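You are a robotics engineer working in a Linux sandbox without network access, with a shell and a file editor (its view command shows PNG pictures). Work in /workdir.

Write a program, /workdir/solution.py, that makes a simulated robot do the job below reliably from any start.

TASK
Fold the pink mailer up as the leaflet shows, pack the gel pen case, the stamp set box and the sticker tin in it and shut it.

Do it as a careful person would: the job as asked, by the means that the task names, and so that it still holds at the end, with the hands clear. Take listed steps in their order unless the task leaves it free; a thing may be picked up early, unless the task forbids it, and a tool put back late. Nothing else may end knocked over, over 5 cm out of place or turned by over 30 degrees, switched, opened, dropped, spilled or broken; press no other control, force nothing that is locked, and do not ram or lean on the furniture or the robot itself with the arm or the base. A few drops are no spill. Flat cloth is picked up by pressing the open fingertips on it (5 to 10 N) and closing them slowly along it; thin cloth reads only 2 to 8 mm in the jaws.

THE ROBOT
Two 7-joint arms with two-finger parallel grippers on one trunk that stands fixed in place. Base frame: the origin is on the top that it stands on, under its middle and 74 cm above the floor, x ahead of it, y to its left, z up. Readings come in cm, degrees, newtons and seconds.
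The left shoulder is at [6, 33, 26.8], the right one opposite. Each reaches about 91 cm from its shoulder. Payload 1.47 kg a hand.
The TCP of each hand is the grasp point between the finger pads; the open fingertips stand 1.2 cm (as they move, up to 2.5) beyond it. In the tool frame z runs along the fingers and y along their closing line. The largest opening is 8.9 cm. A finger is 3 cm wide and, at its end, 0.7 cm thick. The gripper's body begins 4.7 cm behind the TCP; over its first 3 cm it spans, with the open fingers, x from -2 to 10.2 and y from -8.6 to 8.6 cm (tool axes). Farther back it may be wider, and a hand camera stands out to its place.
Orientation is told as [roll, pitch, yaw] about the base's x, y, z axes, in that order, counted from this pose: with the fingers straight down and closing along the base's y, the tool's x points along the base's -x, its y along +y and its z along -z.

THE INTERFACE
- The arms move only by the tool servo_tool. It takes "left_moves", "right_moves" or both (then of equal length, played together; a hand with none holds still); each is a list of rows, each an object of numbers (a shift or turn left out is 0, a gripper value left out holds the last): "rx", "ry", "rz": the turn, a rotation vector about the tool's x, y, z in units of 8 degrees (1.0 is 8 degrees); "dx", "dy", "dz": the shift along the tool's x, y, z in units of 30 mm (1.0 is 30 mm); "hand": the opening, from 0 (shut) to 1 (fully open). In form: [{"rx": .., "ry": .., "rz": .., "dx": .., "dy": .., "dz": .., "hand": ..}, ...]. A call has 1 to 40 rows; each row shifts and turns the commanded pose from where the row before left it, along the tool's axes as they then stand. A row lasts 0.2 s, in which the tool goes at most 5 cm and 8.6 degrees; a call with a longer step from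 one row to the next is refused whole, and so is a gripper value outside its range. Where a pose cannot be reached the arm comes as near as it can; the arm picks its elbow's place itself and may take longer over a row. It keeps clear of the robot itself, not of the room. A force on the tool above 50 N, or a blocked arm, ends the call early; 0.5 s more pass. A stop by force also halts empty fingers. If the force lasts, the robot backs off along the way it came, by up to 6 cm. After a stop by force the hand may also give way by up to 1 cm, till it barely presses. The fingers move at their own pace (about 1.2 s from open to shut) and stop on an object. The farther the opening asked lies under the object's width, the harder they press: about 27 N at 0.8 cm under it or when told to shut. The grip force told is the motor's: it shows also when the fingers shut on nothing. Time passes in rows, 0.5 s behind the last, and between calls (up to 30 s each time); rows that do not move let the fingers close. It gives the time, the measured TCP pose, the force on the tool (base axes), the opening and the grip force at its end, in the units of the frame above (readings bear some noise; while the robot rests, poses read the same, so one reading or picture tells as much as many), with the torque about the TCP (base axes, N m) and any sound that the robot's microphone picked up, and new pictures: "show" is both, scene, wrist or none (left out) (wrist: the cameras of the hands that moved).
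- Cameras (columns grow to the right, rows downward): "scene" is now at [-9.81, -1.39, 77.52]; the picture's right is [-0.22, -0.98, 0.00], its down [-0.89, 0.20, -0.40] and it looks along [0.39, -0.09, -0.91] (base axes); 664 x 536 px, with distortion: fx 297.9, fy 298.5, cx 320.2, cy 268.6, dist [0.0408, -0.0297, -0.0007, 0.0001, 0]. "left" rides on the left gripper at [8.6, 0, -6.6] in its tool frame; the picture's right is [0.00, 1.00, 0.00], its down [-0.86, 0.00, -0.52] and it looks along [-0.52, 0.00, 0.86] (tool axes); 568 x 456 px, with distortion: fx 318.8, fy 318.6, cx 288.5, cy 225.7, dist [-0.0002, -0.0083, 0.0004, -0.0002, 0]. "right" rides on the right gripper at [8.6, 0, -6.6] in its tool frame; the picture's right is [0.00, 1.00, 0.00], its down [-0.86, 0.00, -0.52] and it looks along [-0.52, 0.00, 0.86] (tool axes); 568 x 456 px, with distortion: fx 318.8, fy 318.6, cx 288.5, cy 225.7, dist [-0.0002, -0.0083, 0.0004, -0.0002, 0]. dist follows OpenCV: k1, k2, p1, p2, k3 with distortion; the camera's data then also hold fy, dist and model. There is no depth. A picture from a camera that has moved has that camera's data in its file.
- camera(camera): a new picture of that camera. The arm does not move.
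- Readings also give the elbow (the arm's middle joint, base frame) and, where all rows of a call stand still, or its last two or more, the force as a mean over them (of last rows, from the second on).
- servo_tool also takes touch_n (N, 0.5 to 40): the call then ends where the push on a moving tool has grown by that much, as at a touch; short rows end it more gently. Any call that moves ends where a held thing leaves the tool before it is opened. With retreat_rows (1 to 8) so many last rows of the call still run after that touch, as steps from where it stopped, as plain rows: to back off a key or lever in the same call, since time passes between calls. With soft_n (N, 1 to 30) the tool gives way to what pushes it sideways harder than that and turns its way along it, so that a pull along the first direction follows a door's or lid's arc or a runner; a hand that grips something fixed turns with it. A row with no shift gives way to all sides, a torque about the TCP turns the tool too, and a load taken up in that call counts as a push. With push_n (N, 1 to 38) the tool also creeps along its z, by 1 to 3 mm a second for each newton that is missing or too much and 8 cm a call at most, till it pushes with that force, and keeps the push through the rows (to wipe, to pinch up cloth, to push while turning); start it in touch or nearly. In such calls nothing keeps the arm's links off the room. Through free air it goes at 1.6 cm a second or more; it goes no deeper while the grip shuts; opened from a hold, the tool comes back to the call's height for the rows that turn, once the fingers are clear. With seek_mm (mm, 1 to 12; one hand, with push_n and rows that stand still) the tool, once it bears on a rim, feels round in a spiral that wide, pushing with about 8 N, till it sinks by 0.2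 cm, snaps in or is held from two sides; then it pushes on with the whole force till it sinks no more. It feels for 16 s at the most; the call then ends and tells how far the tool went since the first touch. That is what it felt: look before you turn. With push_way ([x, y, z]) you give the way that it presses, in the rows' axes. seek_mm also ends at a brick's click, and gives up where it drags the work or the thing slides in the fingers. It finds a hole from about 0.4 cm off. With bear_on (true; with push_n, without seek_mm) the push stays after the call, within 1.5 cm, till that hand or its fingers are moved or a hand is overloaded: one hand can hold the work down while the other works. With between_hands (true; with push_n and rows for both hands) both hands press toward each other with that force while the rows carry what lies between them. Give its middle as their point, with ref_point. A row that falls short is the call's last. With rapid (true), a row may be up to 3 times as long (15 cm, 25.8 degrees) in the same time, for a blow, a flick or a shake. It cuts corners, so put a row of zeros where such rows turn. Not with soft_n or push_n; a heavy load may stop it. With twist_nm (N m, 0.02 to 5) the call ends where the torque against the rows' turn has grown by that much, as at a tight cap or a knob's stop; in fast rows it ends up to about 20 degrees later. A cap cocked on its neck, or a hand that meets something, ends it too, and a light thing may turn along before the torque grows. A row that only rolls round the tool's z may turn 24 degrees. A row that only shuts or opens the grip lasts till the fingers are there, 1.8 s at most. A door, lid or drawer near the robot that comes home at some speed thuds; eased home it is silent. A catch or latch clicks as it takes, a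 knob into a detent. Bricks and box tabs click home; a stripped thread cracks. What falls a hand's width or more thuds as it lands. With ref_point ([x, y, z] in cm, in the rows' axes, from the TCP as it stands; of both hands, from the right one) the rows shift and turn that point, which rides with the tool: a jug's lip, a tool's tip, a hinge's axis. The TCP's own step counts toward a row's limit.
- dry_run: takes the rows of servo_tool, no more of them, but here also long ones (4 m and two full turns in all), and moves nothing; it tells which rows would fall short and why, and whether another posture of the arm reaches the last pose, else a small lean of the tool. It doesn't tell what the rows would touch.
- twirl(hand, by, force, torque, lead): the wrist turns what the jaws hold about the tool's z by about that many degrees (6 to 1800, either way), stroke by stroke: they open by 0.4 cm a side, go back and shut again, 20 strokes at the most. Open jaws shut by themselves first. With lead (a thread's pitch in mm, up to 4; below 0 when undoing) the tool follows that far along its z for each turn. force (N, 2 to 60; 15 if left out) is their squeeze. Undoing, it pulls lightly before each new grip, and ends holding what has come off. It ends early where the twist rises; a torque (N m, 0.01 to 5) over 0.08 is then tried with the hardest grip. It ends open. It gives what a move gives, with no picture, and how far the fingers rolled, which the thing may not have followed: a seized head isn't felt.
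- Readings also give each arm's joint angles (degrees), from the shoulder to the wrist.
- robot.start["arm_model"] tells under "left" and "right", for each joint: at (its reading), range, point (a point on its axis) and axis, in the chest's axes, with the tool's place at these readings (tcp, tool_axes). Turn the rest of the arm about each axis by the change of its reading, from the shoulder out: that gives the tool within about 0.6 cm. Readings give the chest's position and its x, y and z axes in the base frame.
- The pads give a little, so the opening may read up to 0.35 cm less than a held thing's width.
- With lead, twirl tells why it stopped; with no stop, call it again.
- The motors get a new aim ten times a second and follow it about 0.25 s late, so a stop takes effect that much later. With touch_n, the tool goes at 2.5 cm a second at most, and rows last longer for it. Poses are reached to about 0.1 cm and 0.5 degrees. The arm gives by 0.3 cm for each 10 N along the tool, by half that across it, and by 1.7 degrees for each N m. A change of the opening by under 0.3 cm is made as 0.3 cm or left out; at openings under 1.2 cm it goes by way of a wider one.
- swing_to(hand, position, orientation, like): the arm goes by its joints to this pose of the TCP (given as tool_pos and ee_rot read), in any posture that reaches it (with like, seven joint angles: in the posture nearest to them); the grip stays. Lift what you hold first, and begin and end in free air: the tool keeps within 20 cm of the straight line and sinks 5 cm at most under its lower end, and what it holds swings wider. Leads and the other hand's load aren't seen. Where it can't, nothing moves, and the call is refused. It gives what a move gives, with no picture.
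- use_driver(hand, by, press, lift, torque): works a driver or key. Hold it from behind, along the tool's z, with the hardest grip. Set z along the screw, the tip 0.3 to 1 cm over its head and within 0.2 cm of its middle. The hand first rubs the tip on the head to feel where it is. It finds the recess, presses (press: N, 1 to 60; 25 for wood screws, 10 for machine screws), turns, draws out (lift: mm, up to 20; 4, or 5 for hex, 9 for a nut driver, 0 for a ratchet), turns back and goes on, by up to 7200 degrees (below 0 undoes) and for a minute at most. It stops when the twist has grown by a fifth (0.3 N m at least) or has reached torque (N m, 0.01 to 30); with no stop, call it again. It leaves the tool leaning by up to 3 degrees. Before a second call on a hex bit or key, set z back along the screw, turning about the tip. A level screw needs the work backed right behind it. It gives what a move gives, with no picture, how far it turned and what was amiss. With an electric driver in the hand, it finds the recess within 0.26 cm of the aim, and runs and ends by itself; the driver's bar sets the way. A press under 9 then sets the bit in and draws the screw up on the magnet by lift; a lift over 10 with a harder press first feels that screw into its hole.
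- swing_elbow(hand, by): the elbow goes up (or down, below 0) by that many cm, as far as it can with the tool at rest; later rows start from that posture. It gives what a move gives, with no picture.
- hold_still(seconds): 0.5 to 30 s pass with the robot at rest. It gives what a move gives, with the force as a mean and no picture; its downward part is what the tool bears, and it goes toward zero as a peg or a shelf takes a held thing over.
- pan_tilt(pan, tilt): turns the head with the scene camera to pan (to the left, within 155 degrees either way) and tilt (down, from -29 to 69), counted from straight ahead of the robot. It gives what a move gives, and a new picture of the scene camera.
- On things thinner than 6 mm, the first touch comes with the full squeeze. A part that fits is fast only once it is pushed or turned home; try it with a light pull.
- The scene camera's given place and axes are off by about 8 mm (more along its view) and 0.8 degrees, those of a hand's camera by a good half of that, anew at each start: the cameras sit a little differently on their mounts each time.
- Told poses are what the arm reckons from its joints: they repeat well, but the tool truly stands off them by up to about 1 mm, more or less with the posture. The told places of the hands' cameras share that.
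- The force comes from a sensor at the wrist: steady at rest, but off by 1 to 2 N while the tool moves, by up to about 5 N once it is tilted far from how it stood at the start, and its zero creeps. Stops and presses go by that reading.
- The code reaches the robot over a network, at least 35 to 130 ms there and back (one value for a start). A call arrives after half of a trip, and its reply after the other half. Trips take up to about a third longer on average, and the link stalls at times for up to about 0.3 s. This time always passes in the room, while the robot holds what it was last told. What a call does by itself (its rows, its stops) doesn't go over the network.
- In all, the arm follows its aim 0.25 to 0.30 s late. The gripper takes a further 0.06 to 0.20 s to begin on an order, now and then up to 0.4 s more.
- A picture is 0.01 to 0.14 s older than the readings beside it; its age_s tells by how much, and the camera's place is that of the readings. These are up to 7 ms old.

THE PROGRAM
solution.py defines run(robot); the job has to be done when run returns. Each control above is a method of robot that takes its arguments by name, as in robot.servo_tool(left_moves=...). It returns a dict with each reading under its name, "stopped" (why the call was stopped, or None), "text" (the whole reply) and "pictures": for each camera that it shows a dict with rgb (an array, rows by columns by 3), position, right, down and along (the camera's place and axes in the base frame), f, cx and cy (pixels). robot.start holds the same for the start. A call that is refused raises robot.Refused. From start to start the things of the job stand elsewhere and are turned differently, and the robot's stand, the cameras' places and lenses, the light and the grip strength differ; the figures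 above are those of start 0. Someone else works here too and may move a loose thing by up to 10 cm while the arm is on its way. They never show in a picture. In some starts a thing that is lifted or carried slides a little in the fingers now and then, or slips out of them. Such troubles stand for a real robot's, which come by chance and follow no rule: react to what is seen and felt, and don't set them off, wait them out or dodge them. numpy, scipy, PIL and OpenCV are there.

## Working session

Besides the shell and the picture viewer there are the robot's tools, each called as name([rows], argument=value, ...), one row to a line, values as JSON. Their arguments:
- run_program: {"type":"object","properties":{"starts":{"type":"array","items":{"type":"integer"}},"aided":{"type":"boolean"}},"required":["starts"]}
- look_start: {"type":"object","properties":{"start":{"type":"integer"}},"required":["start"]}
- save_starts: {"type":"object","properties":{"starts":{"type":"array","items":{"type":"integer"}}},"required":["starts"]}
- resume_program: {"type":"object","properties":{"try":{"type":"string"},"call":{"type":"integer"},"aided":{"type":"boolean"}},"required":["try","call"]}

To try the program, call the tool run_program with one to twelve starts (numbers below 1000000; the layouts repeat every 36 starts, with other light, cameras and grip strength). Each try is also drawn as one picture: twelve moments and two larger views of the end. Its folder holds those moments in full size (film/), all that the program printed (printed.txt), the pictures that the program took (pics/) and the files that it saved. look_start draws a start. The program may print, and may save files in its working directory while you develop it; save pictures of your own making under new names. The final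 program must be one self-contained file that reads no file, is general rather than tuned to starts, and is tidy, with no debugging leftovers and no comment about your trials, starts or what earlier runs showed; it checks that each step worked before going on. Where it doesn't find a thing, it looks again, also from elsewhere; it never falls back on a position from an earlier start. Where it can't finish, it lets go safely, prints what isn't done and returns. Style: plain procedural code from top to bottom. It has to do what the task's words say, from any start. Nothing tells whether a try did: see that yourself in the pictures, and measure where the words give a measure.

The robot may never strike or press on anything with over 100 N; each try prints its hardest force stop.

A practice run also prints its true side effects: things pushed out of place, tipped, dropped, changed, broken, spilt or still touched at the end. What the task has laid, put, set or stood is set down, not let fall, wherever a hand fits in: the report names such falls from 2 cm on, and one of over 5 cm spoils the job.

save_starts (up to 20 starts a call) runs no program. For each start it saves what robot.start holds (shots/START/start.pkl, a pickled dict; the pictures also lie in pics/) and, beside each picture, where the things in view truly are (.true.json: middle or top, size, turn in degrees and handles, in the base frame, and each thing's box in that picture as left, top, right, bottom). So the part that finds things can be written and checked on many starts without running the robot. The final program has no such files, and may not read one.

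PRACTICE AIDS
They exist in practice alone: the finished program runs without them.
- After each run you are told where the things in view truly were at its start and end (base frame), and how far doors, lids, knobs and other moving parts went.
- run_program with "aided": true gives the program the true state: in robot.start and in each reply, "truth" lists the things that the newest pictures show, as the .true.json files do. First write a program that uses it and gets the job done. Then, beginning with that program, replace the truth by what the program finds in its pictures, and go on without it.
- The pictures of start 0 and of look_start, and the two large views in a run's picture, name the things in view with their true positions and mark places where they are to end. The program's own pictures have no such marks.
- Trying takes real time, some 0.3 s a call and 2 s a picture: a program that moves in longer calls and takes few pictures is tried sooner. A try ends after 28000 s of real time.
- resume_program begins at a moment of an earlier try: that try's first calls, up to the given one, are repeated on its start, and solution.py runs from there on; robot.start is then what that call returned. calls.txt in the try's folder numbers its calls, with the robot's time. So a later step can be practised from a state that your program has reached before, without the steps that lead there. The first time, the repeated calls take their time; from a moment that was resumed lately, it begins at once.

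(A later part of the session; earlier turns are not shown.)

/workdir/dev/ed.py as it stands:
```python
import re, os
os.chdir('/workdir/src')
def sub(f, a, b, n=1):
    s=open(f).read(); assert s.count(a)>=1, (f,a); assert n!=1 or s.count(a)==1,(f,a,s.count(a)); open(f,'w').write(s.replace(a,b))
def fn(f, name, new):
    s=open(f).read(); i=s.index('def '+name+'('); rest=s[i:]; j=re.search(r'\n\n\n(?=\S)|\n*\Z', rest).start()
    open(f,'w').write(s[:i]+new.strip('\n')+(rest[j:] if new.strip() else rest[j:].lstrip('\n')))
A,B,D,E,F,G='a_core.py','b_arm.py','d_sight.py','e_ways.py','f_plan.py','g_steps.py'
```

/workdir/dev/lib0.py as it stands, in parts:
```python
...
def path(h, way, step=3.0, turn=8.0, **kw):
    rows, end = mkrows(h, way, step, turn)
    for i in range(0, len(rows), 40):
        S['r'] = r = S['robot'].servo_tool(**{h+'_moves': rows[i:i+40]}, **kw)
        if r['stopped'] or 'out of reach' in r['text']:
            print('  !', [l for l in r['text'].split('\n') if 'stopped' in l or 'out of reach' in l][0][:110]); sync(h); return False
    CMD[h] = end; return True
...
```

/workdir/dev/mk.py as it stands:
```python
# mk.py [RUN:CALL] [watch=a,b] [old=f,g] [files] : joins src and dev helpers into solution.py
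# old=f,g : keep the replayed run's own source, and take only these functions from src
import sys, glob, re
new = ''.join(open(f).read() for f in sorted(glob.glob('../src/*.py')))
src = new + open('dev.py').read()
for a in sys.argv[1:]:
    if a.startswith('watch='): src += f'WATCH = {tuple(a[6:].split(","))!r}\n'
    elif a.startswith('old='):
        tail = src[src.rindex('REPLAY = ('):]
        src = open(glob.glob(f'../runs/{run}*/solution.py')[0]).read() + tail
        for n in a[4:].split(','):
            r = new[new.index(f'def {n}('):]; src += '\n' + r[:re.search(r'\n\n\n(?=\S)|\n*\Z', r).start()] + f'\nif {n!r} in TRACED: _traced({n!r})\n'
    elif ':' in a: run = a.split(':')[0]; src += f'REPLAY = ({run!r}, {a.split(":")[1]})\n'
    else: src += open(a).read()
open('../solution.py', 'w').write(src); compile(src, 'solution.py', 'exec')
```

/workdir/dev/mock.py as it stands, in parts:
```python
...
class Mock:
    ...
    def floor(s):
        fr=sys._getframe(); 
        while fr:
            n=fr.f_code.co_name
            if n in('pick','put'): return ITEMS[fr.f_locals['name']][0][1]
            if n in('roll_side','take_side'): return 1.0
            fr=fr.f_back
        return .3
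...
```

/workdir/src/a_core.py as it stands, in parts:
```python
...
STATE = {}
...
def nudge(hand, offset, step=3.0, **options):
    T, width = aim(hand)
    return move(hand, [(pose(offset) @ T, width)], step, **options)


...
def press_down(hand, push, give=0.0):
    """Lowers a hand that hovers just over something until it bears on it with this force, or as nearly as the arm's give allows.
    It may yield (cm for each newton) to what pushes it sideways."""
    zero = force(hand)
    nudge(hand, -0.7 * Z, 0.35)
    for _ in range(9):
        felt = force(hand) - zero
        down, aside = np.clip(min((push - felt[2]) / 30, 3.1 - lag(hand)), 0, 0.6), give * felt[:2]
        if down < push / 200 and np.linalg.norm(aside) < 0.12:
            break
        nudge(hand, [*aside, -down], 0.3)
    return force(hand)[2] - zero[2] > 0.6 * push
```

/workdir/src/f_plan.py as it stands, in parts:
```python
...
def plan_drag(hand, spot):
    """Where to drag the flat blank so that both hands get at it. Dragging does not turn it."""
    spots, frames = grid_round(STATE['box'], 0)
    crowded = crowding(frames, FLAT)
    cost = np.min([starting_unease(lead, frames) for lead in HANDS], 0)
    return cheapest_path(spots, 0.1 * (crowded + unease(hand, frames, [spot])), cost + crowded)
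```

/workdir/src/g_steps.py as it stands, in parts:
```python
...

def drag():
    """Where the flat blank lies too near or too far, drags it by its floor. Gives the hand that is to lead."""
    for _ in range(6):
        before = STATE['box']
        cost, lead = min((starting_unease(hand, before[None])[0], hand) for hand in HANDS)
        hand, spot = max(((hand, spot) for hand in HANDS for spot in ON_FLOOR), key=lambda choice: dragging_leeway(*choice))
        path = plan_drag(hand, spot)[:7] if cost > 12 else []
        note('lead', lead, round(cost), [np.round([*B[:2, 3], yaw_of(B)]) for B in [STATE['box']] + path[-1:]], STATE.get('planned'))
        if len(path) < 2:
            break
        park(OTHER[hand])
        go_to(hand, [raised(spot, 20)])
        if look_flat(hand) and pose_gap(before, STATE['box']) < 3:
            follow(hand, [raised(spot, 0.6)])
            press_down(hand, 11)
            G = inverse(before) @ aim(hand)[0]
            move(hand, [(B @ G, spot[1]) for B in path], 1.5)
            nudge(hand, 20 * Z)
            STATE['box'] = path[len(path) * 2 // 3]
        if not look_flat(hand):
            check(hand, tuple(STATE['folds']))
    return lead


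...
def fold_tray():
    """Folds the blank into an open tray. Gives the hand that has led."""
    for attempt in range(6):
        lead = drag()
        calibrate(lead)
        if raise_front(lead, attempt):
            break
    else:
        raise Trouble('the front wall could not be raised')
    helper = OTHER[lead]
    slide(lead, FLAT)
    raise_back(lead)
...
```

```bash
cd /workdir; grep -v '^ *truth' runs/098_start419/log.txt | head -90 | cut -c1-220; echo ......; grep -n 'lead' runs/098_start426/log.txt | cut -c1-200; cat dev/dev.py | head -120
```

```text
[11s c5] survey [0.6, 0.69, 0.48]
[17s c9] survey [0.61, 0.69, 0.48]
[17s c9] == drag
[17s c9] lead left 32 [array([ 23., -31.,  32.]), array([ 29., -25.,  32.])] (np.float64(0.6), np.float64(0.2))
[26s c12] look r ok 0.96 moved(0.5 0.4 0) | true (-0.1 -0.7 z0.2 y-0 t0)
[34s c17] stopped: stopped in row 3 (right hand): the held thing left the tool; the commanded pose is now the measured one
[36s c19] look r ok 0.96 moved(-1.1 0.6 4) | true (-0.3 -0.9 z0.2 y-0 t0)
[36s c19] lead right 7 [array([ 26., -27.,  36.])] (np.float64(0.6), np.float64(0.2))
[51s c23] look r ok 0.98 moved(-0.3 -1.4 -0) | true (-0.0 0.5 z0.2 y0 t0)
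[54s c25] look r ok 0.94 moved(-0.4 0.7 0) | true (0.4 -0.2 z0.2 y-0 t0)
[55s c27] look l ok 0.96 moved(0.4 -0.4 0) | true (-0.0 0.2 z0.2 y-1 t0)
[55s c27] calibrated 3 0.96 {'left': array([-0.2, -0.2, -0.3, -0.3,  0.3,  0.5]), 'right': array([ 0.1, -0.4, -0.4,  0.3, -0. , -0.3])}
[55s c27] == raise_front right
[55s c27]   pin 13 2 5.0 -4.5
[64s c30] look r ok 0.93 moved(-0.1 -0.1 0) | true (-0.1 -0.0 z0.2 y-0 t0)
[66s c31] short: left 2.9 [  -9.9 -113.5   98.3  129.1  121.    50.9   79.9] ["left hand out of reach, approached as far as the arm can: row 3 (row 3: the arm would meet the robot's body; short by 0.9 cm and 0.0 degrees)
[77s c37] look r ok 0.95 moved(0.1 0.1 -0) front=1 | true (-0.2 -0.1 z0.2 y-0 t0) front=0
[77s c37] == drag
[77s c37] lead right 5 [array([ 26., -27.,  36.])] (np.float64(0.6), np.float64(0.2))
[83s c41] look r ok 0.98 moved(-0.1 0.0 -0) front=-1 | true (-0.1 -0.1 z0.2 y-0 t0)
[87s c43] look r ok 0.95 moved(0.1 -0.0 0) front=1 | true (-0.2 -0.1 z0.2 y-0 t0) front=0
[90s c45] look l ok 0.95 moved(-0.1 0.0 0) front=-1 | true (-0.1 -0.1 z0.2 y-0 t0)
[93s c47] look l ok 0.96 moved(0.1 -0.0 -0) front=0 | true (-0.2 -0.1 z0.2 y-0 t0) front=0
[93s c47] calibrated 4 0.95 {'left': array([-0.2, -0. , -0.2, -0.2,  0.3,  0.4]), 'right': array([ 0.1, -0.4, -0.4,  0.2, -0. , -0.3])}
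[93s c47] == raise_front right
[93s c47]   pin 13 2 6.0 -4.5
[101s c50] look r ok 0.94 moved(0.1 0.0 0) front=-1 | true (-0.2 -0.2 z0.2 y-1 t0) front=0
[103s c51] short: left 2.8 [ -11.  -110.2   98.8  128.3  119.3   48.8   79.1] ["left hand out of reach, approached as far as the arm can: row 3 (row 3: the arm would meet the robot's body; short by 0.8 cm and 0.0 degrees
[113s c57] look r ok 0.95 moved(-0.0 -0.1 -0) front=1 | true (-0.1 -0.1 z0.2 y-0 t0) front=0
[113s c57] == drag
[113s c57] lead right 6 [array([ 26., -27.,  36.])] (np.float64(0.6), np.float64(0.2))
[119s c61] look r ok 0.98 moved(0.0 -0.1 -0) front=-1 | true (-0.1 -0.0 z0.2 y-0 t0)
[122s c63] look r ok 0.95 moved(-0.0 0.1 0) front=1 | true (-0.1 -0.1 z0.2 y-0 t0) front=0
[126s c65] look l ok 0.96 moved(-0.0 0.1 0) front=-0 | true (-0.1 -0.2 z0.2 y-0 t0)
[129s c67] look l ok 0.96 moved(-0.0 -0.1 -0) front=0 | true (-0.1 -0.2 z0.2 y-0 t0) front=0
[129s c67] calibrated 4 0.95 {'left': array([-0.2, -0. , -0.2, -0.1,  0.3,  0.4]), 'right': array([ 0. , -0.3, -0.4,  0.3,  0.1, -0.4])}
[129s c67] == raise_front right
[129s c67]   pin 4 2 6.0 -4.5
[137s c70] look r ok 0.96 moved(0.1 0.0 0) front=-1 | true (-0.2 -0.1 z0.2 y-1 t0) front=0
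[140s c72] stopped: stopped in row 1 (left hand): the arm was blocked (arm near the robot's body); the commanded pose is now the measured one
[142s c74] stopped: stopped in row 3 (left hand): the arm was blocked (hand on something outside); the commanded pose is now the measured one
[144s c76] stopped: stopped in row 1 (left hand): the arm was blocked (hand on something outside); the commanded pose is now the measured one
[145s c77] stopped: stopped in row 1 (left hand): the arm was blocked (hand on something outside); the commanded pose is now the measured one
[146s c78] stopped: stopped in row 3 (left hand): the arm was blocked (hand on something outside); the commanded pose is now the measured one
[148s c79] stopped: stopped in row 3 (left hand): the arm was blocked (hand on something outside); the commanded pose is now the measured one
[148s c80] stopped: stopped in row 2 (left hand): the arm was blocked (hand on something outside); the commanded pose is now the measured one
[149s c81] stopped: stopped in row 1 (left hand): the arm was blocked (hand on something outside); the commanded pose is now the measured one
[160s c87] look r ok 0.94 moved(-0.1 -0.1 -0) front=1 | true (-0.1 0.0 z0.2 y-1 t0) front=0
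[160s c87] == drag
[160s c87] lead right 6 [array([ 26., -27.,  37.])] (np.float64(0.6), np.float64(0.2))
[165s c91] look r ok 0.98 moved(0.0 -0.1 -0) front=-0 | true (-0.1 0.1 z0.2 y-0 t0)
[168s c93] look r ok 0.95 moved(-0.1 0.1 0) front=1 | true (-0.0 0.0 z0.2 y-1 t0) front=0
[170s c95] look l ok 0.96 moved(0.1 0.1 -0) front=0 | true (-0.1 -0.1 z0.2 y-0 t0) front=0
[170s c95] calibrated 3 0.96 {'left': array([-0.2, -0.1, -0.2, -0.3,  0.3,  0.5]), 'right': array([ 0.1, -0.3, -0.4,  0.3, -0.1, -0.2])}
[170s c95] == raise_front right
[170s c95]   pin 4 2 6.0 -4.5
[177s c98] look r ok 0.95 moved(-0.0 0.0 0) front=-1 | true (-0.1 -0.0 z0.2 y-0 t0) front=0
[184s c105] look r ok 0.95 moved(0.0 -0.0 0) front=-2 | true (-0.1 -0.1 z0.2 y-1 t0) front=0
[204s c117] plan tuck 9 [array([ 40., -21.,  -5.])] (np.float64(1.3), np.float64(0.1))
[210s c118]   tilt 0.0
[214s c119] == raise_back right
[216s c122] look l ok 0.93 moved(0.1 -0.2 -0) | true (-0.1 -0.0 z0.2 y-0 t0)
[216s c122]   pin back 0
[235s c135]   tip 110 0.6 [-2. -3. 18.]
[236s c136]   tip 120 0.6 [-4. -2. 14.]
[238s c137]   tip 130 0.6 [-3.  0.  8.]
[255s c142] untwist left [-116.  -60.  102.   67.  -97.  -95.  175.] [32.  6.  1. 87. 23. 76. 24.]
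[256s c143] short: left 15.6 [-116.7  -59.6  101.5   66.1  -97.2  -94.9  175.7] ['left hand out of reach, approached as far as the arm can: row 1 (row 1: joint 6, 7 at its end (1 is at the shoulder); short by 3.8 cm and 
[263s c146] look l ok 0.94 moved(0.0 -0.1 0) back=68 | true (-0.2 -0.0 z0.2 y-1 t0) back=69
[263s c146] plan inner 2 [array([ 39., -25.,   1.])] (np.float64(0.3), np.float64(0.0))
[268s c147]   tilt 0.0
[270s c150] look l ok 0.95 moved(-0.0 -0.1 0) back=69 | true (-0.1 -0.0 z0.2 y-0 t0) back=70
[270s c150] == fold_ears left
[294s c158] look l ok 0.93 moved(-0.1 0.2 0) back=80 | true (-0.1 -0.2 z0.2 y-0 t1) back=79
[294s c158] == take_ears left
[313s c175]   pressed 10 12 0.09 1.12
[318s c178] look r ok 0.87 moved(0.1 -0.2 -0) | true (-0.2 0.0 z0.2 y0 t0)
[318s c178] == bend_lid_back right
[329s c183] look r ok 0.92 moved(-0.3 -0.0 -1) lid=-25 | true (-0.1 -0.0 z0.2 y-0 t0) back=84 lid=-19
[329s c183] == fold_ears right
[349s c190] look r ok 0.93 moved(0.1 -0.1 -0) lid=-20 back=86 | true (-0.2 0.2 z0.2 y0 t0) back=84 lid=-17
[349s c190] == roll_side right
[365s c197] side right width 0.96 clicks 0
[376s c207]   clicks 2
[376s c207] == take_side right
[388s c216] look l ok 0.89 moved(0.4 0.2 0) lid=-16 | true (-0.1 -0.1 z0.2 y0 t0) lid=-17
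[388s c216] == roll_side left
[408s c223] side left width 0.96 clicks 0
[421s c234]   clicks 2
[423s c236] look l ok 0.93 moved(-0.0 -0.0 -0) lid=-17 | true (-0.0 -0.1 z0.2 y0 t0) lid=-17
......
4:[17s c9] lead right 66 [array([ 36., -51., -31.]), array([ 26., -52., -31.])] (np.float64(2.0), np.float64(13.7))
7:[36s c19] lead right 42 [array([ 29., -51., -31.]), array([ 22., -48., -31.])] (np.float64(2.5), np.float64(13.1))
10:[46s c27] lead right 19 [array([ 24., -49., -31.]), array([ 18., -48., -31.])] (np.float64(0.6), np.float64(9.2))
13:[58s c35] lead right 25 [array([ 22., -50., -34.]), array([ 17., -47., -34.])] (np.float64(0.6), np.float64(13.1))
16:[68s c43] lead right 27 [array([ 21., -50., -35.]), array([ 17., -47., -35.])] (np.float64(0.6), np.float64(16.2))
19:[78s c51] lead right 32 [array([ 20., -51., -37.]), array([ 16., -48., -37.])] (np.float64(0.6), np.float64(21.0))

import builtins, pickle, time as _time
_log = open('log.txt', 'w')
NCALL = [0]
def note(*a):
    if TAPE: return
    builtins.print(f"[{STATE['reply'].get('time', 0):.0f}s c{NCALL[0]}]", *a, file=_log, flush=True)
TRACED = ('raise_front', 'raise_back', 'fold_ears', 'take_ears', 'roll_side', 'take_side', 'bend_lid_back', 'pack_item', 'shut', 'fold_wing', 'tuck_flap', 'press_lid', 'drag')
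REPLAY = None; WATCH = (); TAPE = []; STAGE = ['']
def _pack(out):
    if isinstance(out, dict) and out.get('pictures'):
        return dict(out, pictures={k: dict(p, rgb=cv2.imencode('.png', p['rgb'])[1].tobytes()) for k, p in out['pictures'].items()})
    return out
def _unpack(out):
    if isinstance(out, dict) and out.get('pictures'):
        return dict(out, pictures={k: dict(p, rgb=cv2.imdecode(np.frombuffer(p['rgb'], np.uint8), 1)) for k, p in out['pictures'].items()})
    return out
def _record(n, out):
    with open('tape.pkl', 'ab') as f: pickle.dump((n, out), f)
class Spy:
    def __init__(s, r): s.r = r; s.Refused = r.Refused; s.start = r.start
    def __getattr__(s, n):
        f = getattr(s.r, n)
        def g(**k):
            while TAPE and TAPE[0][0] == 'peek': _record(*TAPE.pop(0)); NCALL[0] += 1
            NCALL[0] += 1
            if TAPE:
                m, out = TAPE.pop(0); assert m == n, (m, n, NCALL); _record(m, out); out = _unpack(out)
                if not TAPE: builtins.print('--- live', NCALL[0], STATE['reply']['time'], s.r.start.get('time'), file=_log, flush=True)
                if isinstance(out, str): raise s.Refused(out)
            else:
                try: out = f(**k)
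                except s.Refused as why: _record(n, str(why)); raise
                _record(n, _pack(out))
            if n == 'camera': STATE['truth'] = out.get('truth', [])
            return out
        return g
def begin(robot):
    start = robot.start
    if REPLAY:
        import glob
        with open(glob.glob(f'/workdir/runs/{REPLAY[0]}*/tape.pkl')[0], 'rb') as f: TAPE.extend(pickle.load(f) for _ in range(REPLAY[1] + 1))
        start = _unpack(TAPE.pop(0)[1])
    _record('start', _pack(start))
    STATE.update(robot=Spy(robot), reply=start, clicks=0, folds={}, items={}, pinch=4.0, mount={hand: np.zeros(6) for hand in HANDS})
    load_arms(start)
    STATE['aim'] = {h: (measured(h), opening(h)) for h in HANDS}
def peek(tag='', camera='scene'):
    if TAPE: return
    NCALL[0] += 1; STATE['truth'] = STATE['robot'].r.camera(camera=camera).get('truth', []); _record('peek', None)
    B = STATE['box']; s = ' ' + tag
    for h in HANDS:
        p = apply(inverse(B) @ measured(h), [0, 0, tip_length(opening(h))]); f = B[:3, :3].T @ force(h)
        s += f' {h[0].upper()}({p[0]:.1f} {p[1]:.1f} {p[2]:.2f} w{opening(h):.1f} F {f[0]:.0f} {f[1]:.0f} {f[2]:.0f})'
    note(s, _off(B), *[f'{_short(k)}={v:.{1 if k in ("front", "back") else 0}f}' for k, v in sorted(true_folds().items()) if abs(v - STATE['folds'].get(k, 0)) > 2.5 or k in ('front', 'back')])
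_move_hands = move_hands
def move_hands(ways, *a, **k):
    if TAPE or STAGE[-1] not in WATCH: return _move_hands(ways, *a, **k)
    for targets in zip(*ways.values()):
        ok = _move_hands({h: [t] for h, t in zip(ways, targets)}, *a, **k); peek()
        if not ok: return False
    return True
def true_folds():
    out = {}
    for t in STATE.get('truth', []):
        if 'now' in t:
            n = t['name'][12:].replace('left', '#').replace('right', 'left').replace('#', 'right')
            for a, b in (('front wall', 'front'), ('back wall', 'back'), ('tuck flap', 'tuck'), ('outer wall', 'outer'), ('inner wall', 'inner'), ('wall top', 'top'), ('lid wing', 'wing')): n = n.replace(a, b)
            out[n] = t['now']
    return out
_short = lambda k: "".join(w[0] for w in k.split()) if " " in k else k
def _off(B, name='pink mailer', turn_=90):
    m = next((t for t in STATE.get('truth', []) if t['name'] == name), None)
    if not m: return '?'
    c = apply(inverse(B), m['centre']); return f"({c[0]:.1f} {c[1]:.1f} z{m['centre'][2]:.1f} y{(m['yaw']-turn_-yaw_of(B)+90)%180-90:.0f} t{m['tilt']})"
def check_item(name, I, off): note('  item fit', round(STATE['fit'], 2), 'off', round(off, 1), 'true at', _off(I, name, 0))
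_take = take_picture
def take_picture(hand):
    p = _take(hand); q = {k: v for k, v in p.items() if k not in ('rgb', 'red', 'blue', 'light', 'pink', 'free')}
    import sys; fr = sys._getframe(1); names = []
    while fr and len(names) < 4: names.append(f'{fr.f_code.co_name}'); fr = fr.f_back
    q.update(png=cv2.imencode('.png', p['rgb'])[1].tobytes(), tag='<'.join(n for n in names if n not in ('look', '_look', 'check')), call=NCALL[0], truth=STATE['truth'], folds=true_folds(), box=STATE.get('box'), guess=dict(STATE['folds']), mount=dict(STATE['mount']))
    with open('shots.pkl', 'ab') as f: pickle.dump(q, f)
    return p
_look = look
def look(hand, loose=(), picture=None):
    before = STATE['box']; ok = _look(hand, loose, picture); d = inverse(before) @ STATE['box']; tf = true_folds()
    note(f"look {hand[0]} {'ok' if ok else 'BAD'} {STATE['share']:.2f} moved({d[0,3]:.1f} {d[1,3]:.1f} {yaw_of(d):.0f})", *[f"{_short(n)}={STATE['folds'].get(n, 0):.0f}" for n in loose], '| true', _off(STATE['box']),
         *[f'{_short(k)}={v:.0f}' for k, v in tf.items() if k in loose or abs(v - STATE['folds'].get(k, 0)) > 4])
    return ok
def _traced(name):
    f = globals()[name]
    def g(*a, **k):
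        note('==', name, *[x for x in a if isinstance(x, str)]); STAGE.append(name)
        try: return f(*a, **k)
        finally: STAGE.pop()
    globals()[name] = g
for _n in TRACED: 
    if _n in globals(): _traced(_n)
```

```bash
cd /workdir/dev; cat > /tmp/e1.py <<'EOF'
exec(open('/workdir/dev/ed.py').read())
sub(G, '''def drag():
    """Where the flat blank lies too near or too far, drags it by its floor. Gives the hand that is to lead."""
    for _ in range(6):
''', '''def drag(limit):
    """Where the flat blank lies so near or so far that the arms' unease is over a limit, drags it by its floor for as long
    as that helps. Gives the hand that is to lead."""
    last = np.inf
    for _ in range(6):
''')
sub(G, "path = plan_drag(hand, spot)[:7] if cost > 12 else []", "path = plan_drag(hand, spot)[:7] if limit < cost < last else []")
sub(G, """            STATE['box'] = path[len(path) * 2 // 3]
""", """            STATE['box'], limit, last = path[len(path) * 2 // 3], 3, cost
""")
sub(G, "lead = drag()", "lead = drag(3 if attempt else 12)")
sub(A, """        nudge(hand, [*aside, -down], 0.3)
    return force""", """        if not nudge(hand, [*aside, -down], 0.3) and 'blocked' in (STATE['reply']['stopped'] or ''):
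            return False
    return force""")
EOF
python3 /tmp/e1.py; cd /workdir/dev; python3 mk.py; cat sm.py; grep -l 'blocked' ../runs/0[89]*/log.txt | head -30; grep -h 'blocked' ../runs/0[89]*/log.txt | sed 's/.*hand): //' | sort | uniq -c
```

```text
import sys,glob,re
for a in sys.argv[1:]:
  for d in sorted(glob.glob(f'/workdir/runs/{a}*')):
    L=open(d+'/log.txt').read().replace('np.float64','').replace('array','').splitlines(); print('#',d[14:],L[-1].split(']')[0]+']',open(d+'/printed.txt').read().strip()[-300:])
    for k,l in enumerate(L):
        show=re.search(r'stopped|short|BAD|TROUBLE|failed|not seen|refused|no posture|elbow|put False|again',l) or ('] lead' in l and (l.count('[')>3 or int(l.split()[4])>10))
        m=re.search(r'look \w ok ([\d.]+) moved\((\S+) (\S+) (\S+)\).*true \((\S+) (\S+) z(\S+) y(\S+) t(\S+)\)',l)
        if m:
            s,dx,dy,dr,x,y,z,r,t=map(float,m.groups())
            show=show or s<0.65 or max(abs(dx),abs(dy))>1.5 or abs(dr)>4 or (k>5 and (max(abs(x),abs(y))>0.45 or abs(r)>2)) or z>0.6
            if 'pressed' in L[k-1]: l=L[k-1].split(']')[1]+l.split('true')[1]; show=1
            elif k==len(L)-1: show=1
        if '] side ' in l: l+=L[k+1].split(']')[1]; show=not re.search(r'width (0\.[89]|1\.0).*clicks 2$',l)
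        if 'sticks out' in l and float(l.split()[-1])>30: show=1
        if show: print('  ',re.sub(r'; the commanded.*|\(the readings.*|..\w+ hand out of reach.*?can: |; short by.*','',l)[:260])
../runs/083_start16/log.txt
../runs/083_start7/log.txt
../runs/086_start21/log.txt
../runs/094_start11/log.txt
../runs/097_start11/log.txt
../runs/098_start407/log.txt
../runs/098_start419/log.txt
      2 the arm was blocked (arm near the other arm); the commanded pose is now the measured one
      1 the arm was blocked (arm near the robot's body); the commanded pose is now the measured one
     14 the arm was blocked (hand on something outside); the commanded pose is now the measured one
      3 the arm was blocked (upper arm on something outside); the commanded pose is now the measured one
```

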